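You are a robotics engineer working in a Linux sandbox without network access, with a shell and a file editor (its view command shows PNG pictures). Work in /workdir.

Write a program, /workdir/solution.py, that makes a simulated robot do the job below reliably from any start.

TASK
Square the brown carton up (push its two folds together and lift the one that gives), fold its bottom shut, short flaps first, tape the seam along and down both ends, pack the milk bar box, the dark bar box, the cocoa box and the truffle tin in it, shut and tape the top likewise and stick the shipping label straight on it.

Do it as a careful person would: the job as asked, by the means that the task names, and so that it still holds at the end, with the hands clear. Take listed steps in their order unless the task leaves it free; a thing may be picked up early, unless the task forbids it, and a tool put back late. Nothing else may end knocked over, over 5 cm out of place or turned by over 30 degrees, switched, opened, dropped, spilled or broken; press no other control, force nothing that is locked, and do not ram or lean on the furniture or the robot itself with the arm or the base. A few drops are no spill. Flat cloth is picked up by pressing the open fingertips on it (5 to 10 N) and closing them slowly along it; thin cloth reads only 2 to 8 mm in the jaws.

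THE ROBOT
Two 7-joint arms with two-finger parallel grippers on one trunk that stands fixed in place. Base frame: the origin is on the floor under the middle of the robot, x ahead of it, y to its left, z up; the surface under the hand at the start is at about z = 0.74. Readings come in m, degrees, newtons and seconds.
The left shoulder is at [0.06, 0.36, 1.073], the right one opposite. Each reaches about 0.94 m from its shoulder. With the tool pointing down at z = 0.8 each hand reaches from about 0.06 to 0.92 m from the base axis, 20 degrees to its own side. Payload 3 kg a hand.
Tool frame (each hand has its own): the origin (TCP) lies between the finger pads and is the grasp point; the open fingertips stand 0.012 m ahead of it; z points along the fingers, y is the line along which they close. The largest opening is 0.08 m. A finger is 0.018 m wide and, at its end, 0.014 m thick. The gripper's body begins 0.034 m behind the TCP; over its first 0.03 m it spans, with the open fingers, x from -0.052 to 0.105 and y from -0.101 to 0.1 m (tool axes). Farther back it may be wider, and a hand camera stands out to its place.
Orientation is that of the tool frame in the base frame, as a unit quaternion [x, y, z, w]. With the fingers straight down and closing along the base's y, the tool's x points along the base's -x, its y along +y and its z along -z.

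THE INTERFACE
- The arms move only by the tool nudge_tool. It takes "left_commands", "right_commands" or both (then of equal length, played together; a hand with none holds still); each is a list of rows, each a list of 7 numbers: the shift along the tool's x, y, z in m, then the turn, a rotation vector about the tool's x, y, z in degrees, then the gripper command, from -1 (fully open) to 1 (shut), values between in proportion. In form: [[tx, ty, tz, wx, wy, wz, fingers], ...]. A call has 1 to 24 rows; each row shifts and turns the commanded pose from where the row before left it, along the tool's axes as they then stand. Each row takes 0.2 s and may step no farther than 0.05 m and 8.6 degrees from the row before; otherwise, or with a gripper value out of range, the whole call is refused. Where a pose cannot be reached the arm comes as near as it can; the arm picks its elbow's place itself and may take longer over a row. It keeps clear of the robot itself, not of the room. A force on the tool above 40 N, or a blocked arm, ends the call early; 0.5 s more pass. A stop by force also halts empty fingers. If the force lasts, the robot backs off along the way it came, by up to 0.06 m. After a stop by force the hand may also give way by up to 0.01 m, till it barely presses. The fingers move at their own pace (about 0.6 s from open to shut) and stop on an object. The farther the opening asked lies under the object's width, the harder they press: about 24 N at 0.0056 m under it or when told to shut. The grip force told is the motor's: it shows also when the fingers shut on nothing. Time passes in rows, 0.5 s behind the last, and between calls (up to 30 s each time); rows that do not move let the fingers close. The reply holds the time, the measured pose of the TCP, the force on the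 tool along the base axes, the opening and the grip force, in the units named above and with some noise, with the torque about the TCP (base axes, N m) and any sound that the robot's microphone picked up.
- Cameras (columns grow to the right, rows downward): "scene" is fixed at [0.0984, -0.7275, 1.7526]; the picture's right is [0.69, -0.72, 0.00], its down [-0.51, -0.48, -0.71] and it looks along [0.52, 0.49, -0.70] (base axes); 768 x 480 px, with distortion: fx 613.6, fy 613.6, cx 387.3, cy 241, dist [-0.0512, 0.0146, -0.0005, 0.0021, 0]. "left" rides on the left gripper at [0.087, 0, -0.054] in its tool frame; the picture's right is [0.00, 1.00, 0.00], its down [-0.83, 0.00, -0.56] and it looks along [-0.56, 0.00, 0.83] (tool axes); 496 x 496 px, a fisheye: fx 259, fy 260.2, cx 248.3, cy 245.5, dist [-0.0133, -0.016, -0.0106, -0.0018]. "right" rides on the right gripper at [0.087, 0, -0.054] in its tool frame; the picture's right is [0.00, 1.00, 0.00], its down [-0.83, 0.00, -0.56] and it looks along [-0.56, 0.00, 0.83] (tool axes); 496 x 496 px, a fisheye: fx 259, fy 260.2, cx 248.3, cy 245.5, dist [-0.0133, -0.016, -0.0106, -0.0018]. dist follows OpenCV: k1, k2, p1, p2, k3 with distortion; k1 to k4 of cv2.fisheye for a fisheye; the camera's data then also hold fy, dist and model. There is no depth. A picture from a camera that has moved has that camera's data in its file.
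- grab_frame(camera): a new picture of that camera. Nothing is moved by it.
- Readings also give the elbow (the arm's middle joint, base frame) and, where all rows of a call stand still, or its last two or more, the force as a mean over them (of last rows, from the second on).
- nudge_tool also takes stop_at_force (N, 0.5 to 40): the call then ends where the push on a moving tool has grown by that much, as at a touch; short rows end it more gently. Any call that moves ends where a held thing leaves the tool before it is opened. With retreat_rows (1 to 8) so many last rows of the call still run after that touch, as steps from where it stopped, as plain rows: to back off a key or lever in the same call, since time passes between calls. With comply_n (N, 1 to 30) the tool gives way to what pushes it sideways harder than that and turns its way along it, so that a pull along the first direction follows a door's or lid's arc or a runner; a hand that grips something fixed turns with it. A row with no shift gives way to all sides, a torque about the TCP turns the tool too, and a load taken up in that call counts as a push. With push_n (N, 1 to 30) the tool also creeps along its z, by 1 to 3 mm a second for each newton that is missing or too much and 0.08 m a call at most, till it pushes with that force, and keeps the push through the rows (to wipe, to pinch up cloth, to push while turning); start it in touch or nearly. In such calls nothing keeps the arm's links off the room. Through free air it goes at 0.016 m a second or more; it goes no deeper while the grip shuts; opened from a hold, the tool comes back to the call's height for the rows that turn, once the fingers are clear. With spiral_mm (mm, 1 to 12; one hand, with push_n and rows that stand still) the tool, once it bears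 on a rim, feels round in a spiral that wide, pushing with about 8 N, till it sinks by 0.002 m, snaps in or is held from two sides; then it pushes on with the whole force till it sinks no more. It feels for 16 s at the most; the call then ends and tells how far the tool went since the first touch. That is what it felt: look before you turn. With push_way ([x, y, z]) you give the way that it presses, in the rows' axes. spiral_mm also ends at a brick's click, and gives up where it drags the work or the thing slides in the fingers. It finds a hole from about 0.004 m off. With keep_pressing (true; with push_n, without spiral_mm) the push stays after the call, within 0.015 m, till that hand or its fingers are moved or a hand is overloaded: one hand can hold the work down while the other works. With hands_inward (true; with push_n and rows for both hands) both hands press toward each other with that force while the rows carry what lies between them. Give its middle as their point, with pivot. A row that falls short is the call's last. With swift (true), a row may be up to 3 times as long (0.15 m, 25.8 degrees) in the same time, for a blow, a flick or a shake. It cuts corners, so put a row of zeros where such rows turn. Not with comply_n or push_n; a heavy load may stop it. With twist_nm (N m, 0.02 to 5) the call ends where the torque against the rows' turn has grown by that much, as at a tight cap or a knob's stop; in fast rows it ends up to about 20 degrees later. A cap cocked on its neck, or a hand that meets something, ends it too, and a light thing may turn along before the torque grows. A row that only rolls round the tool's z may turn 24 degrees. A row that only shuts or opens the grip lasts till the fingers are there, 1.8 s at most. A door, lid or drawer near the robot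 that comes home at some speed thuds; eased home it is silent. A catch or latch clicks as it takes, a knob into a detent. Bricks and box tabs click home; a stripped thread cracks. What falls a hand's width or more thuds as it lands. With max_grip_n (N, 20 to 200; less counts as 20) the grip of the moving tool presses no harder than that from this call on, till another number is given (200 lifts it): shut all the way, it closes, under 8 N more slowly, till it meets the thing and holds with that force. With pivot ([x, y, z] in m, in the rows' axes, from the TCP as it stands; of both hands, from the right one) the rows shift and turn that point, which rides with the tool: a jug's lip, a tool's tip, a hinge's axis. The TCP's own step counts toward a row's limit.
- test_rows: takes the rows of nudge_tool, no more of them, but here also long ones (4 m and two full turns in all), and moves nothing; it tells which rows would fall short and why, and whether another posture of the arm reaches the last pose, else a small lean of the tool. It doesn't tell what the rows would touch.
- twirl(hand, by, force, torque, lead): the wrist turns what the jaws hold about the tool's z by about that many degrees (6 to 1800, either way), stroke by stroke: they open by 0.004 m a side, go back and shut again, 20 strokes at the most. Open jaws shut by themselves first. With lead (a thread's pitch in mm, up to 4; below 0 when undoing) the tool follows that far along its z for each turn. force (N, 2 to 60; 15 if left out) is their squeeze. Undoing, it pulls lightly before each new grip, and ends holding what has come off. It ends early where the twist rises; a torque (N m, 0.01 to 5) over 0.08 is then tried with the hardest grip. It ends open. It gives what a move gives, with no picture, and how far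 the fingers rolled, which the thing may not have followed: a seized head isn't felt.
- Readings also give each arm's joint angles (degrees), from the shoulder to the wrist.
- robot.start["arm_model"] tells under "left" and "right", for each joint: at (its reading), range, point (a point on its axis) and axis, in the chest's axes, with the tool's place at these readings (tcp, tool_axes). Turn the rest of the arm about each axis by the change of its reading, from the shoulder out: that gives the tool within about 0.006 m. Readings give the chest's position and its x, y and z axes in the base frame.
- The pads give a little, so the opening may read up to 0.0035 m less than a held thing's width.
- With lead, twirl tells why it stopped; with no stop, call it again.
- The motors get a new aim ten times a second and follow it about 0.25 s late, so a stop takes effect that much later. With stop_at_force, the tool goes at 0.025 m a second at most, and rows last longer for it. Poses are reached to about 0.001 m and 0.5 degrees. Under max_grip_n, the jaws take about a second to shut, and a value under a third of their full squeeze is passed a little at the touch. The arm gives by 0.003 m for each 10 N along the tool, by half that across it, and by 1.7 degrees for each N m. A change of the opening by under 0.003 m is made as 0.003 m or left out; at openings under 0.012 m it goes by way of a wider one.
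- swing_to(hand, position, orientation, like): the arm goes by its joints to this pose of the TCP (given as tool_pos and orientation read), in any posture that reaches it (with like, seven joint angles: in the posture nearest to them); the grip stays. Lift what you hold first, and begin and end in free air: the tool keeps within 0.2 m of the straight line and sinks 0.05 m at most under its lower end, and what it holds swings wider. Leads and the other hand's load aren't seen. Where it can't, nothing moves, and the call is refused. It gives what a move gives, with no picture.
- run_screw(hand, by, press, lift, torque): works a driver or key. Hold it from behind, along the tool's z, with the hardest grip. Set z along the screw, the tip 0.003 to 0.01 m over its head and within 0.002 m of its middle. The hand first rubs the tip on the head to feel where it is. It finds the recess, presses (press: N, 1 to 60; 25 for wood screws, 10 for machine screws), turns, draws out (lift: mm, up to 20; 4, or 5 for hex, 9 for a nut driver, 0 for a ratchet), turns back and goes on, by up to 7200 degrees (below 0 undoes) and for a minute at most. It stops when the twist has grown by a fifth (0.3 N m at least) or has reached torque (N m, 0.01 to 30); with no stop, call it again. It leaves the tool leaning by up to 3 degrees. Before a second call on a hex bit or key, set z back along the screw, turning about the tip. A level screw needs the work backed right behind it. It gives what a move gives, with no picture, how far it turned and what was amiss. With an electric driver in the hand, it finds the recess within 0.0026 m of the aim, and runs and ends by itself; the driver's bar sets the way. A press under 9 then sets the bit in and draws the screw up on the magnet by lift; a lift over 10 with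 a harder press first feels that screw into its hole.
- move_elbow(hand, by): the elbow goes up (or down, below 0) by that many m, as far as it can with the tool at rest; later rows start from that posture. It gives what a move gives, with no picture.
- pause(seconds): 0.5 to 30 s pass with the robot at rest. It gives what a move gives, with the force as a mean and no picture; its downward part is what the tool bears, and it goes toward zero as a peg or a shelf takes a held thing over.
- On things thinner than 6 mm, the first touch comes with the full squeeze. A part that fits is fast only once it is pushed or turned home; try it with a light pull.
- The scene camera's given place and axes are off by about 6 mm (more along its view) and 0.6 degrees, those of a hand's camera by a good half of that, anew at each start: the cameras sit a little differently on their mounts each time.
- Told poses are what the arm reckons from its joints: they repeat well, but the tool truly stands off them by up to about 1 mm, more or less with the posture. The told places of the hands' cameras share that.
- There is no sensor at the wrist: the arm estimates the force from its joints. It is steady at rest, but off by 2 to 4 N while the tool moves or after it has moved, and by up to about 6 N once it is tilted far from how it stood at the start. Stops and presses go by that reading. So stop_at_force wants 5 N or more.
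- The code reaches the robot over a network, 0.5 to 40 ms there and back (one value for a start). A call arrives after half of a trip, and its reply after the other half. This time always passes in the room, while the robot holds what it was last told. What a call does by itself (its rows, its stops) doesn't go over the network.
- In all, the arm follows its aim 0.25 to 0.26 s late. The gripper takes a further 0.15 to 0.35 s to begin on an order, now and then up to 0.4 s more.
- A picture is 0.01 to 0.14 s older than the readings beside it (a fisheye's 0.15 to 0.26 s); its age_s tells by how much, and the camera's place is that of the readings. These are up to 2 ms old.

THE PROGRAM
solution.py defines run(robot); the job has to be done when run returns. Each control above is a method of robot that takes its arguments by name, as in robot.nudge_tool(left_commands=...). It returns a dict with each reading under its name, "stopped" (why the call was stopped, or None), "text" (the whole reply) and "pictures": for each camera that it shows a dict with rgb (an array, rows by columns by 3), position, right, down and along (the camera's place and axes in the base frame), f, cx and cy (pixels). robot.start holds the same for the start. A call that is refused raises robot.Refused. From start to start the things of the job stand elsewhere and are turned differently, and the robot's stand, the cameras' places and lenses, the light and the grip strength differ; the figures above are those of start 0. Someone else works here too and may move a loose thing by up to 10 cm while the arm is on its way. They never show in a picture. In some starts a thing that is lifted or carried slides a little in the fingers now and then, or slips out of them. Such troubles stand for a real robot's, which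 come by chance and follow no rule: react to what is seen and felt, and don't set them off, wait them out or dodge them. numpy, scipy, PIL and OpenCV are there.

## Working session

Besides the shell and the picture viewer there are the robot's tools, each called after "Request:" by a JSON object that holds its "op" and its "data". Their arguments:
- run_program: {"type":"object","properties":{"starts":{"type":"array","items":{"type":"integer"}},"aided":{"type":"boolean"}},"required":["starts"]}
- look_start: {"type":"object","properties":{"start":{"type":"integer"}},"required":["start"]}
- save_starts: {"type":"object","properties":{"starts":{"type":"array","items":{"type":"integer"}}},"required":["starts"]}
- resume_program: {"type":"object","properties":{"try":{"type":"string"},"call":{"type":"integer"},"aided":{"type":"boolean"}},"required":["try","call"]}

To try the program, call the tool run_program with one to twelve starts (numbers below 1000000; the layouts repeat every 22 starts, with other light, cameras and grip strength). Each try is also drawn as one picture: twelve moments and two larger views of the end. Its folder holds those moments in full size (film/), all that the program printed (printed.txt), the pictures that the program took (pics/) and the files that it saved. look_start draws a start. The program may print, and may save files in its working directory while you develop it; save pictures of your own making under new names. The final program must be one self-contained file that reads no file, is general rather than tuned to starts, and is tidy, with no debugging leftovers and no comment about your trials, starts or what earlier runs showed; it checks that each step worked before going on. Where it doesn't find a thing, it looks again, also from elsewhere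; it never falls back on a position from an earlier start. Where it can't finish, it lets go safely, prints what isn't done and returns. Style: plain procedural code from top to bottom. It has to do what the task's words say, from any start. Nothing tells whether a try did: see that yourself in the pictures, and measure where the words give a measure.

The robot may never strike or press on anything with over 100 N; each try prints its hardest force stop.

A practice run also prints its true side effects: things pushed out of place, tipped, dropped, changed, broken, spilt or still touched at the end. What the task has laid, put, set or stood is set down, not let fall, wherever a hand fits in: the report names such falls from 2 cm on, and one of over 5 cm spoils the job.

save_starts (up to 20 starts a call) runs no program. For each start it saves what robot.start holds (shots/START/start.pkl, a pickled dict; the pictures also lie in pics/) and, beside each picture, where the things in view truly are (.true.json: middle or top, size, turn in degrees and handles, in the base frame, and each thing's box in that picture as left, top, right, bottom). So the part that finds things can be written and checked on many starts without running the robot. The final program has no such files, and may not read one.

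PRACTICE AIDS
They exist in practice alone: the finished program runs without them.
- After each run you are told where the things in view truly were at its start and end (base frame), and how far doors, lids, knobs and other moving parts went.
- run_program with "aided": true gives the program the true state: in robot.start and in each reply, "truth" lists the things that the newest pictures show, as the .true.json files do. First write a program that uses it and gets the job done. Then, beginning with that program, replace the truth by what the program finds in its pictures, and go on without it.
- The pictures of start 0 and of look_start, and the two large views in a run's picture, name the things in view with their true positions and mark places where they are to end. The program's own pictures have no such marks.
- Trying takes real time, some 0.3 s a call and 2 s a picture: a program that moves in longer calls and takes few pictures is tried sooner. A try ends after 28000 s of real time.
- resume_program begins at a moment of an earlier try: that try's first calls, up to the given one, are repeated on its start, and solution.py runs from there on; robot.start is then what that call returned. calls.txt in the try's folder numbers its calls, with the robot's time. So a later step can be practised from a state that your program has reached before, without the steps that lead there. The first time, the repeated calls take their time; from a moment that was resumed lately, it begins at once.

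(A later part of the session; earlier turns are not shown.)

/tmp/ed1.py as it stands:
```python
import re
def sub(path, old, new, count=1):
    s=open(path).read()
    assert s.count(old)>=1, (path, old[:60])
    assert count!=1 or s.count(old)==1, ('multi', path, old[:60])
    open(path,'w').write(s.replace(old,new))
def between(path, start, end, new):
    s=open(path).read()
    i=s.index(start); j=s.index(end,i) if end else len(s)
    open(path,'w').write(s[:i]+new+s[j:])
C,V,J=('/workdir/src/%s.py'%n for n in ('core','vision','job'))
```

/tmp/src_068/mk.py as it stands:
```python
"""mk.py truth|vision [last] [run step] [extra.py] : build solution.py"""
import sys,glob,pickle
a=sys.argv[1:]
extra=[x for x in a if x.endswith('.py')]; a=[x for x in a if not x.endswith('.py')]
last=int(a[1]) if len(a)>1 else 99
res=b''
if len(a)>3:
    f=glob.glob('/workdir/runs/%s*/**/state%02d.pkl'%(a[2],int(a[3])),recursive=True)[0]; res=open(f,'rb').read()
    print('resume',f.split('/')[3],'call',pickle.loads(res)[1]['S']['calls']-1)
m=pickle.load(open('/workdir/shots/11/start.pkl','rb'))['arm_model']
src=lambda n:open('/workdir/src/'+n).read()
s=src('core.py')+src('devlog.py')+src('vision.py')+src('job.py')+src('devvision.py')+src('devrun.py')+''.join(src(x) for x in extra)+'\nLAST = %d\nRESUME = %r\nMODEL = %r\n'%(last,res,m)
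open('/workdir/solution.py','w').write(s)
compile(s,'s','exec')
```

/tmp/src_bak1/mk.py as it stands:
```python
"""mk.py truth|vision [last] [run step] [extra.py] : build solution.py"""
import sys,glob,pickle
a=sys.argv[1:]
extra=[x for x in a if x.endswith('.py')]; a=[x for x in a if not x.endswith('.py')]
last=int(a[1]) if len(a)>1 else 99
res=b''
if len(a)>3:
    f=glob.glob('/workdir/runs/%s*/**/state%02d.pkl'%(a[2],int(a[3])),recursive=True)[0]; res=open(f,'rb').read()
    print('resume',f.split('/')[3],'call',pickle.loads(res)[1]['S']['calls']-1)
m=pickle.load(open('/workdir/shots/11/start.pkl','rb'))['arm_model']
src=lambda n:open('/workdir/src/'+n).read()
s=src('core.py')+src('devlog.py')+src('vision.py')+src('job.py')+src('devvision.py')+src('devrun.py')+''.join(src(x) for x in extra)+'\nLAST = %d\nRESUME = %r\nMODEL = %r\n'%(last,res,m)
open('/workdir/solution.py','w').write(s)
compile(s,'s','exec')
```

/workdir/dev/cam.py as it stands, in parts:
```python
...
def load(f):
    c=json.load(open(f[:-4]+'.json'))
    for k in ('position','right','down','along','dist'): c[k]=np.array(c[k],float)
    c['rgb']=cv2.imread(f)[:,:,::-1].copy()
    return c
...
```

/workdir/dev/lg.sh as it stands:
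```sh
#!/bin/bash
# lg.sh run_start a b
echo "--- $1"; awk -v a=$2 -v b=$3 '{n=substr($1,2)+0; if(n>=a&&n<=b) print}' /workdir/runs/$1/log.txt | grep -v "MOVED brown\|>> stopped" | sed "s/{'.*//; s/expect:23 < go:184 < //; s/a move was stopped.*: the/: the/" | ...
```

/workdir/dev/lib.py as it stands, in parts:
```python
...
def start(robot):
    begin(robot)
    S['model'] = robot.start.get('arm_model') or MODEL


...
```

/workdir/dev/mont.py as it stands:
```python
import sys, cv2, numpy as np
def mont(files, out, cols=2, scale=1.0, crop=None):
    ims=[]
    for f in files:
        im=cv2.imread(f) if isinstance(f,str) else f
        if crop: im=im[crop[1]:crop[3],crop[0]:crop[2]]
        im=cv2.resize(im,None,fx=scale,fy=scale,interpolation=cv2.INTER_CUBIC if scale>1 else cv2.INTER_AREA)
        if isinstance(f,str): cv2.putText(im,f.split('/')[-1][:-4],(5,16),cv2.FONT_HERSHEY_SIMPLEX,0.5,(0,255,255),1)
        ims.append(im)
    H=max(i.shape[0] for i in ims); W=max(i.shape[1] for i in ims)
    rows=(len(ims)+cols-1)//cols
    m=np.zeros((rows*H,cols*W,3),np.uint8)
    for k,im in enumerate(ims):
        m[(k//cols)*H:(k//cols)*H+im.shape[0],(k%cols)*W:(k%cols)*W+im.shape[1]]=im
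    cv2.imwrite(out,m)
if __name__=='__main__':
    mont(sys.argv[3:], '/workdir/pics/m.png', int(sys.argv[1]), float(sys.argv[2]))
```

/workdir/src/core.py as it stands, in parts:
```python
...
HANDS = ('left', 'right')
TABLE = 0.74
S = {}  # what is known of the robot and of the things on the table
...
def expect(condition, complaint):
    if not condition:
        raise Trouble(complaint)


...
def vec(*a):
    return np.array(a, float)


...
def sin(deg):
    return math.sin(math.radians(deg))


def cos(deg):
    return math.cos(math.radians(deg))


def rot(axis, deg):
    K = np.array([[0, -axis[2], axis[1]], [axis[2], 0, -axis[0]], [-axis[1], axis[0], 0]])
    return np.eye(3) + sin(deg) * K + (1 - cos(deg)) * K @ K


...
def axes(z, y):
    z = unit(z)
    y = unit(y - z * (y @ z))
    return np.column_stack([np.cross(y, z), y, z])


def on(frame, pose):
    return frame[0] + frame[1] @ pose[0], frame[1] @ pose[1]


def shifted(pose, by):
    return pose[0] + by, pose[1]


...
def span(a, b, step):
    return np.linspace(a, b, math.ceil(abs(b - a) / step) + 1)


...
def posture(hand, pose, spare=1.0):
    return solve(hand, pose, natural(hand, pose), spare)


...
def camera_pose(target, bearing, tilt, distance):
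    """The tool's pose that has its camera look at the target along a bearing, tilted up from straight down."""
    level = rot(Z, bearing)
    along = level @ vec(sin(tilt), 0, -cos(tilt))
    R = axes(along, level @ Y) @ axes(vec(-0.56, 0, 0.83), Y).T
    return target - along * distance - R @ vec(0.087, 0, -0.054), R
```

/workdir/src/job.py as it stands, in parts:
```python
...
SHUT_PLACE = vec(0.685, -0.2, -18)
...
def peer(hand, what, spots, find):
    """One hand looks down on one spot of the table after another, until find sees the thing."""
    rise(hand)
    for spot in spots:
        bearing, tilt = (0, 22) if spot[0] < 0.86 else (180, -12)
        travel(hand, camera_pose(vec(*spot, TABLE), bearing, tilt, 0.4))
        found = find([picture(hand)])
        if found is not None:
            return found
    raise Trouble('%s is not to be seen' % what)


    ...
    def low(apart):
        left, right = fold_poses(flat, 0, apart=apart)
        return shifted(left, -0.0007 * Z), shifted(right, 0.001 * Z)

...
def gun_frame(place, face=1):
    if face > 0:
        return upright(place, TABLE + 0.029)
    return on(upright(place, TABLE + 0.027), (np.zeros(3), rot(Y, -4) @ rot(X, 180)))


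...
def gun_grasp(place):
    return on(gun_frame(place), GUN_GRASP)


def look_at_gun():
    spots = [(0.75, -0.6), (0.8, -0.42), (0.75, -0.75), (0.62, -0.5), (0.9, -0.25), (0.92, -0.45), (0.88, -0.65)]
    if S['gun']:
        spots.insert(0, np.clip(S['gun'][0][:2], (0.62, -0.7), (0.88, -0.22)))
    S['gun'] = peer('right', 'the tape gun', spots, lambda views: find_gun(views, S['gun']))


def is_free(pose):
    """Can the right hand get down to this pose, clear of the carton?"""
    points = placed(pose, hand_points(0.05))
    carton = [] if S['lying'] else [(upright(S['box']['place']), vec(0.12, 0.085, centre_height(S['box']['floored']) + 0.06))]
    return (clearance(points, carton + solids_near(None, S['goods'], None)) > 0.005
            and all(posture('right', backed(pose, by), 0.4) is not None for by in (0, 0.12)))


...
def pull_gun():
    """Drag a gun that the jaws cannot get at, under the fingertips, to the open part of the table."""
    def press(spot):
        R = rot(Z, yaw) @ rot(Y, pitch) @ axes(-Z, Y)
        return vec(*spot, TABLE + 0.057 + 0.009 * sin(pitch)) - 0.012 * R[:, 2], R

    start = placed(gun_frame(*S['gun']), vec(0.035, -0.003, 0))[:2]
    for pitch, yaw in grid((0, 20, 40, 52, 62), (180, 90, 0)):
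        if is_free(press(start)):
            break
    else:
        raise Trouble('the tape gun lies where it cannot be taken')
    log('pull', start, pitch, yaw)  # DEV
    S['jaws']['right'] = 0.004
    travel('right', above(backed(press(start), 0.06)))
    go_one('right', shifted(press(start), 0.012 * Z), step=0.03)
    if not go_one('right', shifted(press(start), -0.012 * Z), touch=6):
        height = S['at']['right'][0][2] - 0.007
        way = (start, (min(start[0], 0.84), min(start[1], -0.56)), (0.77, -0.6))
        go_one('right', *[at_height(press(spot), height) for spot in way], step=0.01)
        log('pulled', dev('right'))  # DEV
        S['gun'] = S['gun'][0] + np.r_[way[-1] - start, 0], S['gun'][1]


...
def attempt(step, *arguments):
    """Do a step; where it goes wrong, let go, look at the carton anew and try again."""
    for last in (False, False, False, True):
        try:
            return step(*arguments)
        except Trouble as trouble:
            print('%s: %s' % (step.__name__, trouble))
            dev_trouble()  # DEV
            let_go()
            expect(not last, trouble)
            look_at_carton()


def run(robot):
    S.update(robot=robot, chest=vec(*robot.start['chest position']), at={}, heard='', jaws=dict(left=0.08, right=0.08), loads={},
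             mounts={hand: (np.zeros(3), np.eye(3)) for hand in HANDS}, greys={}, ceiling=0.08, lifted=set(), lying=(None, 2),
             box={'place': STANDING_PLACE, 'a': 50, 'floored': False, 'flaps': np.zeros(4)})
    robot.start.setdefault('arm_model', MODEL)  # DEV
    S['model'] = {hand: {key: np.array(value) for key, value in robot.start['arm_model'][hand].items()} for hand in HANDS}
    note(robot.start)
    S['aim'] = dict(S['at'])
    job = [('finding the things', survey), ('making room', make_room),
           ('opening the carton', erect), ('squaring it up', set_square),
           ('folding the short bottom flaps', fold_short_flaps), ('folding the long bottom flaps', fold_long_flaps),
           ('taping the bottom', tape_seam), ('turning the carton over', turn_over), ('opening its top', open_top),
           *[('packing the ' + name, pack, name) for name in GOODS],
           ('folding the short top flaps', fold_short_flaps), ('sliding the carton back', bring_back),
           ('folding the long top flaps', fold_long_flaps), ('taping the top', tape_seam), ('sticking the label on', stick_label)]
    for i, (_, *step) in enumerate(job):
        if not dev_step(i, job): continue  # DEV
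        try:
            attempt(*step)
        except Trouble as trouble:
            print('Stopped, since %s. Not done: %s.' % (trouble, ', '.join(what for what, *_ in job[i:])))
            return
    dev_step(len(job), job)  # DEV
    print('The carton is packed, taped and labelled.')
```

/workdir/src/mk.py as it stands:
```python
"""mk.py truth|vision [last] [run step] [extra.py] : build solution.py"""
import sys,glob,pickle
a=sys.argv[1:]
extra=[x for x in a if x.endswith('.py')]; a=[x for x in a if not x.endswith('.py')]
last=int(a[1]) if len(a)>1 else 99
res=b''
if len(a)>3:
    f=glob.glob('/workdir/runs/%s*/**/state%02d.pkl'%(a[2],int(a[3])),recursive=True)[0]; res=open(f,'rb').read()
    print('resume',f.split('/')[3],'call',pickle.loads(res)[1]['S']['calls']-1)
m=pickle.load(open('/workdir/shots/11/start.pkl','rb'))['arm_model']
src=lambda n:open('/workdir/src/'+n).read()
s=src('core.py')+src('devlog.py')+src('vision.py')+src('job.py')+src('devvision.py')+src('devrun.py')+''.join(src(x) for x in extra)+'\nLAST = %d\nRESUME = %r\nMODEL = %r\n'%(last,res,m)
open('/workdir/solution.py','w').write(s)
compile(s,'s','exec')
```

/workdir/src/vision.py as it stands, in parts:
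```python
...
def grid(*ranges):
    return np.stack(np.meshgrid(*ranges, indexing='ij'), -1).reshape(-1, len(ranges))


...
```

Request:
{"op": "resume_program", "data": {"try": "076_start16", "call": 222, "aided": true}}

```text
start 16: the program ran to its end; ended at 398 s after 23 calls; force stops 0; side effects: pk gun is still touched; picture: runs/077_start16/film.png
truly, at the start (base frame, m): brown carton middle [0.667, -0.185, 0.742], turned -88.0 degrees; milk bar box middle [0.634, 0.059, 0.758], turned 135.0 degrees; brown carton inside top [0.623, -0.187, 0.818], turned -88.0 degrees; dark bar box middle [0.764, 0.0, 0.758], turned -165.0 degrees; cocoa box middle [0.858, 0.211, 0.758], turned -155.0 degrees; truffle tin middle [0.712, 0.261, 0.758], turned 69.0 degrees; shipping label middle [0.904, 0.036, 0.815], turned -104.0 degrees; chocolate fence middle [0.67, 0.78, 0.762], turned -90.0 degrees; chocolate fence middle [0.62, 0.87, 0.762], turned -90.0 degrees; upper tree half middle [0.72, 0.78, 0.794], turned -90.0 degrees; small slotted board middle [0.67, 0.83, 0.746], turned -90.0 degrees; chocolate fence middle [0.67, 0.87, 0.762], turned -90.0 degrees; brown carton left bottom flap middle [0.581, -0.153, 0.748], turned to 0.0 degrees (shut 90.0, open 0.0); brown carton front bottom flap middle [0.579, -0.189, 0.742], turned to 0.0 degrees (shut 90.0, open 0.0); lower tree half middle [0.72, 0.87, 0.787], turned -90.0 degrees; brown carton back bottom flap middle [0.585, -0.338, 0.751], turned to 0.0 degrees (shut 90.0, open 0.0)
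truly, at the end (base frame, m): brown carton middle [0.657, -0.275, 0.866], turned -18.0 degrees; milk bar box middle [0.634, 0.059, 0.758], turned 135.0 degrees; dark bar box middle [0.767, 0.062, 0.758], turned 165.0 degrees; cocoa box middle [0.858, 0.211, 0.758], turned -155.0 degrees; truffle tin middle [0.712, 0.261, 0.758], turned 69.0 degrees; shipping label middle [0.904, 0.036, 0.815], turned -104.0 degrees; red tape gun middle [0.753, -0.44, 0.935], turned -15.0 degrees; brown carton front bottom flap middle [0.665, -0.248, 0.943], turned to 47.5 degrees (shut 90.0, open 0.0); brown carton right bottom flap middle [0.754, -0.224, 0.914], turned to 88.6 degrees (shut 90.0, open 0.0); brown carton right wall middle [0.79, -0.237, 0.866], turned to 87.7 degrees (shut 90.0, open 0.0); brown carton front top flap middle [0.657, -0.276, 0.778], turned to -0.6 degrees (shut 90.0, open 0.0); brown carton back bottom flap middle [0.7, -0.158, 0.943], turned to 48.1 degrees (shut 90.0, open 0.0); brown carton left bottom flap middle [0.612, -0.182, 0.914], turned to 88.6 degrees (shut 90.0, open 0.0); brown carton left wall middle [0.576, -0.169, 0.866], turned to 87.7 degrees (shut 90.0, open 0.0); brown carton back wall middle [0.709, -0.131, 0.866], turned to 92.3 degrees (shut 90.0, open 0.0); brown carton back top flap middle [0.709, -0.132, 0.778], turned to 1.8 degrees (shut 90.0, open 0.0)
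truly, parts that move: brown carton left bottom flap turns from 90 (shut) to 0 (open) degrees: 0 at the start, 0 to 88.6 on the way, 88.6 at the end; brown carton front bottom flap turns from 90 (shut) to 0 (open) degrees: 0 at the start, 0 to 49.8 on the way, 47.5 at the end; brown carton back bottom flap turns from 90 (shut) to 0 (open) degrees: 0 at the start, 0 to 48.1 on the way, 48.1 at the end; brown carton right bottom flap turns from 90 (shut) to 0 (open) degrees: 88.6 at the start, 88.6 to 88.6 on the way, 88.6 at the end; brown carton left wall turns from 90 (shut) to 0 (open) degrees: 87.7 at the start, 87.7 to 87.7 on the way, 87.7 at the end; brown carton right wall turns from 90 (shut) to 0 (open) degrees: 87.7 at the start, 87.7 to 87.7 on the way, 87.7 at the end; brown carton back wall turns from 90 (shut) to 0 (open) degrees: 92.3 at the start, 92.3 to 92.3 on the way, 92.3 at the end; brown carton front top flap turns from 90 (shut) to 0 (open) degrees: 1.2 at the start, -0.6 to 1.2 on the way, -0.6 at the end
The carton is packed, taped and labelled.
```

```bash
cd /workdir; dev/lg.sh 077_start16 0 9999 | head -70
```

```text
--- 077_start16
#164 === step 6 taping the bottom t=388
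#165 start t387.6 age 0 [-1.4  1.1  0.7] [-0.4  0.1  0.7] up [-0.  0.  1.] dp[0. 0. 0.] dr[0. 0. 0.] F[1 2 0] g22.0/21
#167 lift t388.9 age 0 [-1.2  1.8  0.8] [-0.3  0.1  1. ] up [ 0. -0.  1.] dp[-0.1  0.2 -0.2] dr[-0.  -0.1  0.2] F[ 0  2 -6] g22.0/21
#169 way t389.8 age 0 [-0.7  1.6  0.2] [-0.3 -0.3  1.4] up [-0.08  0.1   0.99] dp[-0.3  0.2  0.1] dr[ 0.1  0.1 -0.2] F[ 1  1 -5] g22.0/21
#171 way t390.7 age 0 [-1.   0.5  0.1] [-0.1 -0.3  1.6] up [-0.18  0.19  0.96] dp[-0.4  0.6 -0.4] dr[ 0.3 -0.   0. ] F[ 1  0 -6] g22.0/21
#173 way t391.6 age 0 [-0.8  1.2 -0.4] [-0.2 -0.3  1.2] up [-0.29  0.27  0.92] dp[0.1 0.5 0.1] dr[ 0.2  0.1 -0.1] F[ 2  2 -7] g22.0/21
#175 way t392.6 age 0 [-1.4  1.2 -0.1] [-0.7  0.4  1.1] up [-0.41  0.32  0.85] dp[-0.2 -0.  -0.2] dr[ 0.3  0.  -0.1] F[ 2  3 -5] g22.0/21
#177 way t393.5 age 0 [-1.2  0.7  0.8] [-0.4 -0.7  0.8] up [-0.54  0.36  0.76] dp[-0.2  0.1  0.4] dr[ 0.2  0.  -0. ] F[ 1  2 -5] g22.0/22
#179 way t394.4 age 0 [-0.9  0.6  0.3] [-0.1 -0.2  1.4] up [-0.66  0.37  0.65] dp[0.1 1.2 0.5] dr[-0.1 -0.   0. ] F[ 2  3 -5] g22.0/21
#181 way t395.3 age 0 [-0.9  0.7  0.8] [-0.3  0.1  1. ] up [-0.78  0.36  0.51] dp[-0.1 -0.3 -0.3] dr[ 0.1 -0.1 -0.1] F[ 1  2 -7] g22.0/21
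#183 way t396.2 age 0 [-0.8  1.5  0.6] [-0.3 -0.2  0.8] up [-0.87  0.33  0.36] dp[-0.2  0.9  0.7] dr[-0.2 -0.1  0.1] F[ 2  3 -4] g22.0/21
#185 way t397.2 age 0 [-0.7  0.8  0.6] [-0.6  0.2  0.8] up [-0.94  0.28  0.18] dp[-0.3 -0.8 -0.1] dr[ 0.  -0.2 -0.1] F[ 4  4 -4] g22.0/21
#187 way t398.1 age 0 [-1.3  1.5  0.6] [ 0.1 -0.1  1.5] up [-0.98  0.21 -0.  ] dp[-0.5  0.1  0.7] dr[ 0.3 -0.  -0.1] F[ 3  4 -3] g22.0/21
#187 === step 7 turning the carton over t=398
```

```bash
cd /workdir; cat > /tmp/e5.py <<'E'
exec(open('/tmp/ed1.py').read())
sub(J,"""        way = (start, (min(start[0], 0.84), min(start[1], -0.56)), (0.77, -0.6))
""","""        goal = vec(0.725 + 0.055 * cos(S['gun'][0][2]), -0.58 + 0.03 * sin(S['gun'][0][2]))
        way = start, np.minimum(start, (0.84, -0.56)), goal
""")
sub(J,"np.r_[way[-1] - start, 0]","np.r_[goal - start, 0]")
sub(J,"""    for last in (False, False, False, True):
""","""    for tries_left in reversed(range(8)):
""")
sub(J,"expect(not last, trouble)","expect(tries_left, trouble)")
E
python3 /tmp/e5.py; cat > /tmp/t38.py <<'E'
exec(open('/workdir/dev/vt.py').read())
st=pickle.load(open('/workdir/shots/11/start.pkl','rb'))
S.update(chest=vec(*st['chest position']),model={h:{k:np.array(v) for k,v in st['arm_model'][h].items()} for h in HANDS},lying=None,box=dict(place=SHUT_PLACE,floored=False),goods={},label=vec(0.9,0.1,0))
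print(S['model']['right']['range'])
def ways(place,face):
    n=face>0 and is_free(gun_grasp(place))
    def grasp(way, pitch): return vec(-0.138, -0.016, 0.002 * face), axes(vec(sin(pitch), 0, -face * cos(pitch)), way * Y)
    b=[(p,w) for p,w in grid((0,25,-25),(face,-face)) if is_free(on(gun_frame(place,face),grasp(w,p))) and posture('right',shifted(on(gun_frame(place,face),grasp(w,p)),0.3*Z),0.4) is not None]
    return 'N'*int(n)+str(len(b))
for face in (1,-1):
    o=[]
    for yaw in range(-180,180,15):
        goal=vec(0.725+0.055*cos(yaw),-0.58+0.03*sin(yaw)); c=goal-(rot(Z,yaw)@vec(0.035,0,0))[:2]
        o.append('%d:%s'%(yaw,ways(vec(*c,yaw),face)))
    print(face,' '.join(o))
for y in span(-0.8,-0.1,0.1):
    o=[]
    for x in span(0.6,1.0,0.04):
        r='--'
        for pitch, yaw in grid((0, 20, 40, 52, 62), (180, 90, 0)):
            R = rot(Z, yaw) @ rot(Y, pitch) @ axes(-Z, Y)
            if is_free((vec(x,y, TABLE + 0.057 + 0.009 * sin(pitch)) - 0.012 * R[:, 2], R)): r='%d/%d'%(pitch,yaw); break
        o.append('%7s'%r)
    print('%.1f'%y,*o)
for s in [(0.9, -0.25), (0.92, -0.45), (0.88, -0.65),(0.88,-0.7),(0.88,-0.22)]: print(posture('right',camera_pose(vec(*s,TABLE),180,-12,0.4),0.4))
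for s in [(0.859,-0.7),(0.859,-0.22),(0.62,-0.7)]: print(posture('right',camera_pose(vec(*s,TABLE),0,22,0.4),0.4))
E
python3 /tmp/t38.py
```

```text
[[-164.  164.]
 [ -99.   99.]
 [-164.  164.]
 [   6.  174.]
 [-164.  164.]
 [ -33.  179.]
 [-209.  119.]]
1 -180:N2 -165:N2 -150:N3 -135:N4 -120:N6 -105:N5 -90:N6 -75:N6 -60:N6 -45:N6 -30:N6 -15:N6 0:N6 15:N6 30:N6 45:N6 60:N6 75:N6 90:N4 105:N2 120:N2 135:2 150:2 165:2
-1 -180:2 -165:2 -150:1 -135:3 -120:4 -105:4 -90:4 -75:4 -60:6 -45:6 -30:6 -15:6 0:6 15:6 30:6 45:6 60:6 75:6 90:4 105:3 120:2 135:2 150:2 165:2
-0.8   0/180   0/180   0/180   0/180  20/180   52/90      --      --      --      --      --
-0.7   0/180   0/180   0/180   0/180   0/180  20/180  20/180  40/180      --      --      --
-0.6   0/180   0/180   0/180   0/180   0/180   0/180  20/180  20/180  40/180      --      --
-0.5   0/180   0/180   0/180   0/180   0/180   0/180   0/180  20/180  40/180  52/180      --
-0.4   0/180   0/180    0/90    0/90    0/90    0/90   0/180  20/180  20/180  40/180      --
-0.3      --      --      --      --      --      --      --      --  20/180  40/180      --
-0.2      --      --      --      --      --      --      --      --      --      --      --
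-0.1      --      --      --      --      --      --      --      --      --      --      --
[  22.277   25.026  -16.887  110.276  -17.104    0.073 -153.041]
[ -17.958   27.383   13.283  106.588    9.196    1.    -197.8  ]
[ -64.679   39.495   46.856  101.381  -19.094    9.035 -197.8  ]
[ -70.098   46.614   51.901   94.502  -26.643   14.494 -197.8  ]
[  29.973   23.431  -22.991  112.962  -24.254   -0.049 -143.299]
None
[ 10.053  55.52    0.682  35.434   1.64  100.829  10.632]
[-31.028  14.883  -2.275 101.923  -6.231  73.373 -30.967]
```

```bash
cd /workdir; cat > /tmp/e6.py <<'E'
exec(open('/tmp/ed1.py').read())
sub(J,"(0, 22) if spot[0] < 0.86 else (180, -12)","(0, 22) if spot[0] < 0.83 else (180, 0)")
sub(J,"(0.9, -0.25), (0.92, -0.45), (0.88, -0.65)]","(0.87, -0.25), (0.87, -0.45), (0.83, -0.62)]")
sub(J,"(0.62, -0.7), (0.88, -0.22))","(0.62, -0.68), (0.8, -0.25))")
E
python3 /tmp/e6.py; cat > /tmp/t39.py <<'E'
exec(open('/tmp/t38.py').read().split('def ways')[0])
for s in [(0.87, -0.25), (0.87, -0.45), (0.83, -0.62)]: print(posture('right',camera_pose(vec(*s,TABLE),180,0,0.4),0.4))
for s in [(0.8,-0.68),(0.8,-0.25),(0.62,-0.68),(0.62,-0.25),(0.75,-0.75)]: print(posture('right',camera_pose(vec(*s,TABLE),0,22,0.4),0.4))
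E
python3 /tmp/t39.py; python3 src/mk.py vision
```

```text
[[-164.  164.]
 [ -99.   99.]
 [-164.  164.]
 [   6.  174.]
 [-164.  164.]
 [ -33.  179.]
 [-209.  119.]]
[  11.883   28.287   -4.163   95.126   -7.501   23.156 -165.191]
[  -9.823   27.795    3.49    95.97     6.273   22.618 -192.28 ]
[ -50.611   33.184   35.1     94.332  -10.219   26.093 -197.448]
[-23.629  52.748  -1.532  40.601  -3.796  97.551 -24.821]
[ 8.471 32.244  0.535 75.161  1.578 84.452  8.632]
[-29.516  13.028  -2.188 104.501  -6.051  72.821 -29.385]
[ 11.363  -0.192   0.559 121.528   2.616  70.432  10.787]
[-29.701  46.375  -1.823  51.908  -4.848  92.022 -30.819]
```

Request:
{"op": "run_program", "data": {"starts": [2,4,5,7,9,10,11,12,13,14,15,16], "aided": true}}

```text
start 2: the program ran to its end; ended at 1151 s after 754 calls; force stops 0; side effects: none; picture: runs/078_start2/film.png
truly, at the start (base frame, m): brown carton middle [0.699, -0.081, 0.742], turned -69.0 degrees; milk bar box middle [0.671, 0.136, 0.758], turned 91.0 degrees; brown carton inside top [0.657, -0.097, 0.818], turned -69.0 degrees; dark bar box middle [0.771, 0.092, 0.758], turned 7.0 degrees; cocoa box middle [0.789, 0.193, 0.758], turned 140.0 degrees; truffle tin middle [0.657, 0.298, 0.758], turned 135.0 degrees; shipping label middle [0.915, 0.199, 0.815], turned -74.0 degrees; brown carton left bottom flap middle [0.607, -0.079, 0.748], turned to 0.0 degrees (shut 90.0, open 0.0); brown carton front bottom flap middle [0.616, -0.113, 0.742], turned to 0.0 degrees (shut 90.0, open 0.0); brown carton back bottom flap middle [0.67, -0.253, 0.751], turned to 0.0 degrees (shut 90.0, open 0.0); brown carton left wall middle [0.686, -0.048, 0.748], turned to 2.0 degrees (shut 90.0, open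 0.0); brown carton back wall middle [0.753, -0.221, 0.751], turned to 178.0 degrees (shut 90.0, open 0.0); brown carton left top flap middle [0.765, -0.018, 0.748], turned to 0.0 degrees (shut 90.0, open 0.0); brown carton front top flap middle [0.782, -0.049, 0.742], turned to 0.0 degrees (shut 90.0, open 0.0); brown carton back top flap middle [0.836, -0.189, 0.751], turned to 0.0 degrees (shut 90.0, open 0.0)
truly, at the end (base frame, m): brown carton middle [0.665, -0.272, 0.792], turned 161.0 degrees; milk bar box middle [0.739, -0.229, 0.765], turned -108.0 degrees; truffle tin middle [0.687, -0.202, 0.798], turned -86.0 degrees; shipping label middle [0.915, 0.199, 0.815], turned -74.0 degrees; brown carton right top flap middle [0.617, -0.173, 0.84], turned to 88.7 degrees (shut 90.0, open 0.0); brown carton back top flap middle [0.699, -0.153, 0.867], turned to 51.1 degrees (shut 90.0, open 0.0); brown carton right wall middle [0.581, -0.162, 0.792], turned to 87.4 degrees (shut 90.0, open 0.0); brown carton front top flap middle [0.674, -0.246, 0.87], turned to 46.1 degrees (shut 90.0, open 0.0); brown carton back wall middle [0.708, -0.125, 0.792], turned to 92.6 degrees (shut 90.0, open 0.0); brown carton left top flap middle [0.756, -0.224, 0.84], turned to 88.6 degrees (shut 90.0, open 0.0); red tape gun middle [0.836, -0.294, 0.789], turned -91.0 degrees; brown carton back bottom flap middle [0.696, -0.161, 0.742], turned to 90.0 degrees (shut 90.0, open 0.0); brown carton left wall middle [0.793, -0.234, 0.792], turned to 87.4 degrees (shut 90.0, open 0.0)
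truly, parts that move: brown carton left bottom flap turns from 90 (shut) to 0 (open) degrees: 0 at the start, 0 to 122.9 on the way, 89.7 at the end; brown carton front bottom flap turns from 90 (shut) to 0 (open) degrees: 0 at the start, -62.1 to 90.3 on the way, 90 at the end; brown carton back bottom flap turns from 90 (shut) to 0 (open) degrees: 0 at the start, -62.1 to 90.3 on the way, 90 at the end; brown carton left wall turns from 90 (shut) to 0 (open) degrees: 2 at the start, 2 to 135 on the way, 87.4 at the end; brown carton back wall turns from 90 (shut) to 0 (open) degrees: 178 at the start, 45 to 178 on the way, 92.6 at the end; brown carton left top flap turns from 90 (shut) to 0 (open) degrees: 0 at the start, -89.5 to 131.6 on the way, 88.6 at the end; brown carton front top flap turns from 90 (shut) to 0 (open) degrees: 0 at the start, -80.4 to 84.6 on the way, 46.1 at the end; brown carton back top flap turns from 90 (shut) to 0 (open) degrees: 0 at the start, -61.1 to 87.7 on the way, 51.1 at the end
tape_seam: a move was stopped: stopped in row 16 (right hand): the held thing left the tool; the commanded pose is now the measured one
tape_seam: the tape gun is not to be seen
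tape_seam: the tape gun is not to be seen
tape_seam: the tape gun is not to be seen
tape_seam: the tape gun is not to be seen
tape_seam: the tape gun is not to be seen
tape_seam: the tape gun is not to be seen
tape_seam: the tape gun is not to be seen
Stopped, since the tape gun is not to be seen. Not done: taping the top, sticking the label on.

start 4: the program ran to its end; ended at 1000 s after 647 calls; force stops 0; side effects: none; picture: runs/078_start4/film.png
truly, at the start (base frame, m): brown carton middle [0.692, -0.07, 0.742], turned -80.0 degrees; milk bar box middle [0.613, 0.117, 0.758], turned 86.0 degrees; brown carton inside top [0.648, -0.077, 0.818], turned -80.0 degrees; dark bar box middle [0.792, 0.14, 0.758], turned -97.0 degrees; cocoa box middle [0.827, 0.309, 0.758], turned -117.0 degrees; truffle tin middle [0.641, 0.265, 0.758], turned -91.0 degrees; shipping label middle [0.927, 0.165, 0.815], turned -89.0 degrees; brown carton back bottom flap middle [0.63, -0.233, 0.751], turned to 0.0 degrees (shut 90.0, open 0.0); brown carton back wall middle [0.718, -0.217, 0.751], turned to 178.0 degrees (shut 90.0, open 0.0); brown carton right bottom flap middle [0.64, -0.266, 0.744], turned to -0.0 degrees (shut 90.0, open 0.0); brown carton right wall middle [0.724, -0.252, 0.744], turned to 2.0 degrees (shut 90.0, open 0.0); brown carton back top flap middle [0.805, -0.202, 0.751], turned to 0.0 degrees (shut 90.0, open 0.0); brown carton front bottom flap middle [0.604, -0.085, 0.742], turned to 0.0 degrees (shut 90.0, open 0.0); brown carton right top flap middle [0.807, -0.237, 0.744], turned to -0.0 degrees (shut 90.0, open 0.0); brown carton left bottom flap middle [0.602, -0.05, 0.748], turned to 0.0 degrees (shut 90.0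, open 0.0); brown carton left wall middle [0.686, -0.035, 0.748], turned to 2.0 degrees (shut 90.0, open 0.0)
truly, at the end (base frame, m): brown carton middle [0.599, -0.231, 0.792], turned 144.0 degrees; milk bar box middle [0.674, -0.218, 0.765], turned 51.0 degrees; brown carton inside top [0.644, -0.169, 0.748], turned 144.0 degrees; dark bar box middle [0.589, -0.146, 0.765], turned 55.0 degrees; cocoa box middle [0.857, 0.211, 0.766], turned -102.0 degrees; truffle tin middle [0.641, 0.265, 0.758], turned -91.0 degrees; shipping label middle [0.927, 0.165, 0.815], turned -89.0 degrees; brown carton front top flap middle [0.584, -0.25, 0.873], turned to -39.4 degrees (shut 90.0, open 0.0); brown carton back top flap middle [0.697, -0.089, 0.876], turned to -29.2 degrees (shut 90.0, open 0.0); brown carton right top flap middle [0.53, -0.086, 0.866], turned to -44.3 degrees (shut 90.0, open 0.0); brown carton back wall middle [0.686, -0.104, 0.792], turned to 91.8 degrees (shut 90.0, open 0.0); brown carton right wall middle [0.552, -0.101, 0.792], turned to 88.2 degrees (shut 90.0, open 0.0); brown carton left top flap middle [0.754, -0.249, 0.867], turned to -44.1 degrees (shut 90.0, open 0.0); brown carton right bottom flap middle [0.583, -0.123, 0.745], turned to 89.7 degrees (shut 90.0, open 0.0); brown carton back bottom flap middle [0.663, -0.135, 0.742], turned to 90.0 degrees (shut 90.0, open 0.0); brown carton left wall middle [0.732, -0.234, 0.792], turned to 88.2 degrees (shut 90.0, open 0.0)
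truly, parts that move: brown carton back bottom flap turns from 90 (shut) to 0 (open) degrees: 0 at the start, -61.7 to 90.3 on the way, 90 at the end; brown carton back wall turns from 90 (shut) to 0 (open) degrees: 178 at the start, 45.4 to 178 on the way, 91.8 at the end; brown carton right bottom flap turns from 90 (shut) to 0 (open) degrees: -0 at the start, -0 to 129.8 on the way, 89.7 at the end; brown carton right wall turns from 90 (shut) to 0 (open) degrees: 2 at the start, 2 to 134.6 on the way, 88.2 at the end; brown carton back top flap turns from 90 (shut) to 0 (open) degrees: 0 at the start, -61.5 to 5.2 on the way, -29.2 at the end; brown carton front bottom flap turns from 90 (shut) to 0 (open) degrees: 0 at the start, -61.9 to 90.3 on the way, 90 at the end; brown carton right top flap turns from 90 (shut) to 0 (open) degrees: -0 at the start, -89.5 to 0.3 on the way, -44.3 at the end; brown carton left bottom flap turns from 90 (shut) to 0 (open) degrees: 0 at the start, 0 to 122.9 on the way, 89.7 at the end
tape_seam: a move was stopped: stopped in row 8 (right hand): the held thing left the tool; the commanded pose is now the measured one
tape_seam: a move was stopped: stopped in row 11 (right hand): the held thing left the tool; the commanded pose is now the measured one
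pack: a move was stopped: stopped in row 13 (left hand): the held thing left the tool; the commanded pose is now the measured one
pack: the cocoa box lies where it cannot be taken
pack: the cocoa box lies where it cannot be taken
pack: the cocoa box lies where it cannot be taken
pack: the cocoa box lies where it cannot be taken
pack: the cocoa box lies where it cannot be taken
pack: the cocoa box lies where it cannot be taken
pack: the cocoa box lies where it cannot be taken
Stopped, since the cocoa box lies where it cannot be taken. Not done: packing the cocoa box, packing the truffle tin, folding the short top flaps, sliding the carton back, folding the long top flaps, taping the top, sticking the label on.

start 5: the program ran to its end; ended at 1131 s after 685 calls; force stops 0; side effects: none; picture: runs/078_start5/film.png
truly, at the start (base frame, m): milk bar box middle [0.627, 0.061, 0.758], turned -120.0 degrees; brown carton inside top [0.685, -0.225, 0.818], turned -90.0 degrees; dark bar box middle [0.715, -0.069, 0.758], turned 175.0 degrees; cocoa box middle [0.748, 0.184, 0.758], turned 120.0 degrees; truffle tin middle [0.601, 0.168, 0.758], turned -159.0 degrees; shipping label middle [0.88, 0.0, 0.815], turned -90.0 degrees; brown carton back bottom flap middle [0.641, -0.375, 0.751], turned to 0.0 degrees (shut 90.0, open 0.0); brown carton front bottom flap middle [0.641, -0.225, 0.742], turned to 0.0 degrees (shut 90.0, open 0.0); brown carton left bottom flap middle [0.645, -0.19, 0.748], turned to 0.0 degrees (shut 90.0, open 0.0); brown carton back wall middle [0.73, -0.375, 0.751], turned to 178.0 degrees (shut 90.0, open 0.0); brown carton left wall middle [0.73, -0.19, 0.748], turned to 2.0 degrees (shut 90.0, open 0.0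); brown carton back top flap middle [0.819, -0.375, 0.751], turned to 0.0 degrees (shut 90.0, open 0.0); brown carton front top flap middle [0.819, -0.225, 0.742], turned to 0.0 degrees (shut 90.0, open 0.0); brown carton left top flap middle [0.815, -0.19, 0.748], turned to 0.0 degrees (shut 90.0, open 0.0)
truly, at the end (base frame, m): brown carton middle [0.664, -0.271, 0.792], turned 162.0 degrees; shipping label middle [0.697, -0.164, 0.845], turned -108.0 degrees; brown carton front top flap middle [0.676, -0.235, 0.843], turned to 90.2 degrees (shut 90.0, open 0.0); brown carton right top flap middle [0.616, -0.173, 0.839], turned to 89.8 degrees (shut 90.0, open 0.0); brown carton back top flap middle [0.695, -0.16, 0.843], turned to 90.2 degrees (shut 90.0, open 0.0); brown carton right wall middle [0.58, -0.162, 0.792], turned to 87.5 degrees (shut 90.0, open 0.0); brown carton back wall middle [0.707, -0.123, 0.792], turned to 92.5 degrees (shut 90.0, open 0.0)
truly, parts that move: brown carton back bottom flap turns from 90 (shut) to 0 (open) degrees: 0 at the start, -61.1 to 90.3 on the way, 90 at the end; brown carton front bottom flap turns from 90 (shut) to 0 (open) degrees: 0 at the start, -61.6 to 90.3 on the way, 90 at the end; brown carton left bottom flap turns from 90 (shut) to 0 (open) degrees: 0 at the start, -0.1 to 123.9 on the way, 89.7 at the end; brown carton back wall turns from 90 (shut) to 0 (open) degrees: 178 at the start, 45.7 to 178 on the way, 92.5 at the end; brown carton left wall turns from 90 (shut) to 0 (open) degrees: 2 at the start, 2 to 134.3 on the way, 87.5 at the end; brown carton back top flap turns from 90 (shut) to 0 (open) degrees: 0 at the start, -62.2 to 90.3 on the way, 90.2 at the end; brown carton front top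 flap turns from 90 (shut) to 0 (open) degrees: 0 at the start, -80.2 to 90.3 on the way, 90.2 at the end; brown carton left top flap turns from 90 (shut) to 0 (open) degrees: 0 at the start, -88.7 to 130.3 on the way, 89.8 at the end
pack: a move was stopped: stopped in row 4 (left hand): the held thing left the tool; the commanded pose is now the measured one
pack: a move was stopped: stopped in row 21 (left hand): the held thing left the tool; the commanded pose is now the measured one
tape_seam: a move was stopped: stopped in row 20 (right hand): the held thing left the tool; the commanded pose is now the measured one
The carton is packed, taped and labelled.

start 7: the program ran to its end; ended at 1299 s after 772 calls; force stops 0; side effects: none; picture: runs/078_start7/film.png
truly, at the start (base frame, m): brown carton middle [0.66, -0.052, 0.742], turned -94.0 degrees; milk bar box middle [0.664, 0.132, 0.758], turned 174.0 degrees; brown carton inside top [0.616, -0.049, 0.818], turned -94.0 degrees; dark bar box middle [0.644, 0.29, 0.758], turned 138.0 degrees; cocoa box middle [0.781, 0.165, 0.758], turned -86.0 degrees; truffle tin middle [0.908, 0.221, 0.758], turned 83.0 degrees; shipping label middle [0.891, 0.073, 0.815], turned -84.0 degrees; brown carton back wall middle [0.649, -0.202, 0.751], turned to 178.0 degrees (shut 90.0, open 0.0); brown carton back bottom flap middle [0.561, -0.196, 0.751], turned to 0.0 degrees (shut 90.0, open 0.0); brown carton back top flap middle [0.738, -0.208, 0.751], turned to 0.0 degrees (shut 90.0, open 0.0); brown carton left wall middle [0.663, -0.017, 0.748], turned to 2.0 degrees (shut 90.0, open 0.0); brown carton front bottom flap middle [0.572, -0.046, 0.742], turned to 0.0 degrees (shut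 90.0, open 0.0); brown carton front top flap middle [0.749, -0.059, 0.742], turned to 0.0 degrees (shut 90.0, open 0.0); brown carton left bottom flap middle [0.578, -0.011, 0.748], turned to 0.0 degrees (shut 90.0, open 0.0); brown carton left top flap middle [0.747, -0.023, 0.748], turned to 0.0 degrees (shut 90.0, open 0.0); label feeder middle [0.917, 0.076, 0.777], turned -84.0 degrees
truly, at the end (base frame, m): brown carton middle [0.664, -0.272, 0.792], turned 160.0 degrees; shipping label middle [0.702, -0.164, 0.845], turned -109.0 degrees; brown carton front top flap middle [0.677, -0.236, 0.843], turned to 90.2 degrees (shut 90.0, open 0.0); brown carton right top flap middle [0.618, -0.173, 0.839], turned to 89.9 degrees (shut 90.0, open 0.0); brown carton back top flap middle [0.697, -0.161, 0.843], turned to 90.2 degrees (shut 90.0, open 0.0); brown carton left top flap middle [0.756, -0.225, 0.839], turned to 89.9 degrees (shut 90.0, open 0.0); brown carton right wall middle [0.582, -0.161, 0.792], turned to 87.7 degrees (shut 90.0, open 0.0); brown carton back wall middle [0.71, -0.125, 0.792], turned to 92.3 degrees (shut 90.0, open 0.0); brown carton left wall middle [0.793, -0.236, 0.792], turned to 87.7 degrees (shut 90.0, open 0.0)
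truly, parts that move: brown carton back wall turns from 90 (shut) to 0 (open) degrees: 178 at the start, 45 to 178 on the way, 92.3 at the end; brown carton back bottom flap turns from 90 (shut) to 0 (open) degrees: 0 at the start, -61.4 to 90.3 on the way, 90 at the end; brown carton back top flap turns from 90 (shut) to 0 (open) degrees: 0 at the start, -61.9 to 90.3 on the way, 90.2 at the end; brown carton left wall turns from 90 (shut) to 0 (open) degrees: 2 at the start, 2 to 135 on the way, 87.7 at the end; brown carton front bottom flap turns from 90 (shut) to 0 (open) degrees: 0 at the start, -61.8 to 90.3 on the way, 90 at the end; brown carton front top flap turns from 90 (shut) to 0 (open) degrees: 0 at the start, -79.9 to 90.3 on the way, 90.2 at the end; brown carton left bottom flap turns from 90 (shut) to 0 (open) degrees: 0 at the start, 0 to 122.8 on the way, 89.7 at the end; brown carton left top flap turns from 90 (shut) to 0 (open) degrees: 0 at the start, -88.8 to 132.9 on the way, 89.9 at the end
erect: the carton does not come to stand
tape_seam: a move was stopped: stopped in row 4 (right hand): the held thing left the tool; the commanded pose is now the measured one
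The carton is packed, taped and labelled.

start 9: the program ran to its end; ended at 1095 s after 685 calls; force stops 0; side effects: none; picture: runs/078_start9/film.png
truly, at the start (base frame, m): brown carton middle [0.709, -0.14, 0.742], turned -67.0 degrees; milk bar box middle [0.669, 0.102, 0.758], turned -146.0 degrees; brown carton inside top [0.668, -0.158, 0.818], turned -67.0 degrees; dark bar box middle [0.808, 0.071, 0.758], turned 86.0 degrees; cocoa box middle [0.743, 0.303, 0.758], turned 69.0 degrees; truffle tin middle [0.748, 0.207, 0.758], turned 90.0 degrees; shipping label middle [0.925, 0.176, 0.815], turned -101.0 degrees; brown carton left bottom flap middle [0.618, -0.141, 0.748], turned to 0.0 degrees (shut 90.0, open 0.0); brown carton front bottom flap middle [0.628, -0.175, 0.742], turned to 0.0 degrees (shut 90.0, open 0.0); brown carton left wall middle [0.696, -0.108, 0.748], turned to 2.0 degrees (shut 90.0, open 0.0); brown carton back bottom flap middle [0.685, -0.313, 0.751], turned to 0.0 degrees (shut 90.0, open 0.0); brown carton back wall middle [0.767, -0.279, 0.751], turned to 178.0 degrees (shut 90.0, open 0.0); brown carton left top flap middle [0.774, -0.075, 0.748], turned to 0.0 degrees (shut 90.0, open 0.0); brown carton front top flap middle [0.791, -0.106, 0.742], turned to 0.0 degrees (shut 90.0, open 0.0)
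truly, at the end (base frame, m): brown carton middle [0.666, -0.275, 0.792], turned 162.0 degrees; shipping label middle [0.698, -0.166, 0.845], turned -109.0 degrees; brown carton front top flap middle [0.678, -0.238, 0.843], turned to 90.2 degrees (shut 90.0, open 0.0); brown carton right top flap middle [0.617, -0.176, 0.839], turned to 89.9 degrees (shut 90.0, open 0.0); brown carton back top flap middle [0.696, -0.163, 0.843], turned to 90.2 degrees (shut 90.0, open 0.0); brown carton left top flap middle [0.756, -0.225, 0.839], turned to 89.9 degrees (shut 90.0, open 0.0); brown carton right wall middle [0.58, -0.166, 0.792], turned to 87.5 degrees (shut 90.0, open 0.0); brown carton back wall middle [0.707, -0.127, 0.792], turned to 92.5 degrees (shut 90.0, open 0.0); brown carton left wall middle [0.793, -0.235, 0.792], turned to 87.5 degrees (shut 90.0, open 0.0)
truly, parts that move: brown carton left bottom flap turns from 90 (shut) to 0 (open) degrees: 0 at the start, 0 to 122.4 on the way, 89.7 at the end; brown carton front bottom flap turns from 90 (shut) to 0 (open) degrees: 0 at the start, -61.5 to 90.3 on the way, 90 at the end; brown carton left wall turns from 90 (shut) to 0 (open) degrees: 2 at the start, 2 to 134.1 on the way, 87.5 at the end; brown carton back bottom flap turns from 90 (shut) to 0 (open) degrees: 0 at the start, -60.9 to 90.3 on the way, 90 at the end; brown carton back wall turns from 90 (shut) to 0 (open) degrees: 178 at the start, 45.9 to 178 on the way, 92.5 at the end; brown carton left top flap turns from 90 (shut) to 0 (open) degrees: 0 at the start, -89.3 to 129.9 on the way, 89.9 at the end; brown carton front top flap turns from 90 (shut) to 0 (open) degrees: 0 at the start, -80.4 to 90.3 on the way, 90.2 at the end;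 brown carton back top flap turns from 90 (shut) to 0 (open) degrees: 0 at the start, -61.9 to 90.3 on the way, 90.2 at the end
pack: the milk bar box lies where it cannot be taken
pack: the milk bar box lies where it cannot be taken
pack: the milk bar box lies where it cannot be taken
The carton is packed, taped and labelled.

start 10: the program ran to its end; ended at 1067 s after 635 calls; force stops 0; side effects: none; picture: runs/078_start10/film.png
truly, at the start (base frame, m): brown carton middle [0.674, -0.276, 0.742], turned -73.0 degrees; milk bar box middle [0.638, -0.048, 0.758], turned 84.0 degrees; brown carton inside top [0.631, -0.289, 0.818], turned -73.0 degrees; dark bar box middle [0.624, 0.053, 0.758], turned -14.0 degrees; cocoa box middle [0.665, 0.183, 0.758], turned -142.0 degrees; truffle tin middle [0.873, 0.094, 0.758], turned -27.0 degrees; shipping label middle [0.849, -0.039, 0.815], turned -99.0 degrees; brown carton left bottom flap middle [0.583, -0.267, 0.748], turned to 0.0 degrees (shut 90.0, open 0.0); brown carton front bottom flap middle [0.589, -0.302, 0.742], turned to 0.0 degrees (shut 90.0, open 0.0); brown carton back bottom flap middle [0.633, -0.445, 0.751], turned to 0.0 degrees (shut 90.0, open 0.0); brown carton left wall middle [0.664, -0.242, 0.748], turned to 2.0 degrees (shut 90.0, open 0.0); brown carton back wall middle [0.718, -0.419, 0.751], turned to 178.0 degrees (shut 90.0, open 0.0); brown carton right bottom flap middle [0.647, -0.478, 0.744], turned to -0.0 degrees (shut 90.0, open 0.0); brown carton right wall middle [0.728, -0.453, 0.744], turned to 2.0 degrees (shut 90.0, open 0.0); brown carton left top flap middle [0.745, -0.217, 0.748], turned to 0.0 degrees (shut 90.0, open 0.0); brown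 carton front top flap middle [0.759, -0.25, 0.742], turned to 0.0 degrees (shut 90.0, open 0.0)
truly, at the end (base frame, m): brown carton middle [0.664, -0.272, 0.792], turned 162.0 degrees; shipping label middle [0.698, -0.166, 0.845], turned -108.0 degrees; brown carton front top flap middle [0.676, -0.236, 0.843], turned to 90.2 degrees (shut 90.0, open 0.0); brown carton right top flap middle [0.616, -0.175, 0.839], turned to 89.9 degrees (shut 90.0, open 0.0); brown carton back top flap middle [0.696, -0.162, 0.843], turned to 90.2 degrees (shut 90.0, open 0.0); brown carton left top flap middle [0.756, -0.222, 0.839], turned to 89.9 degrees (shut 90.0, open 0.0); brown carton right wall middle [0.579, -0.164, 0.792], turned to 88.5 degrees (shut 90.0, open 0.0); brown carton back wall middle [0.708, -0.125, 0.792], turned to 91.5 degrees (shut 90.0, open 0.0); brown carton left wall middle [0.792, -0.233, 0.792], turned to 88.5 degrees (shut 90.0, open 0.0)
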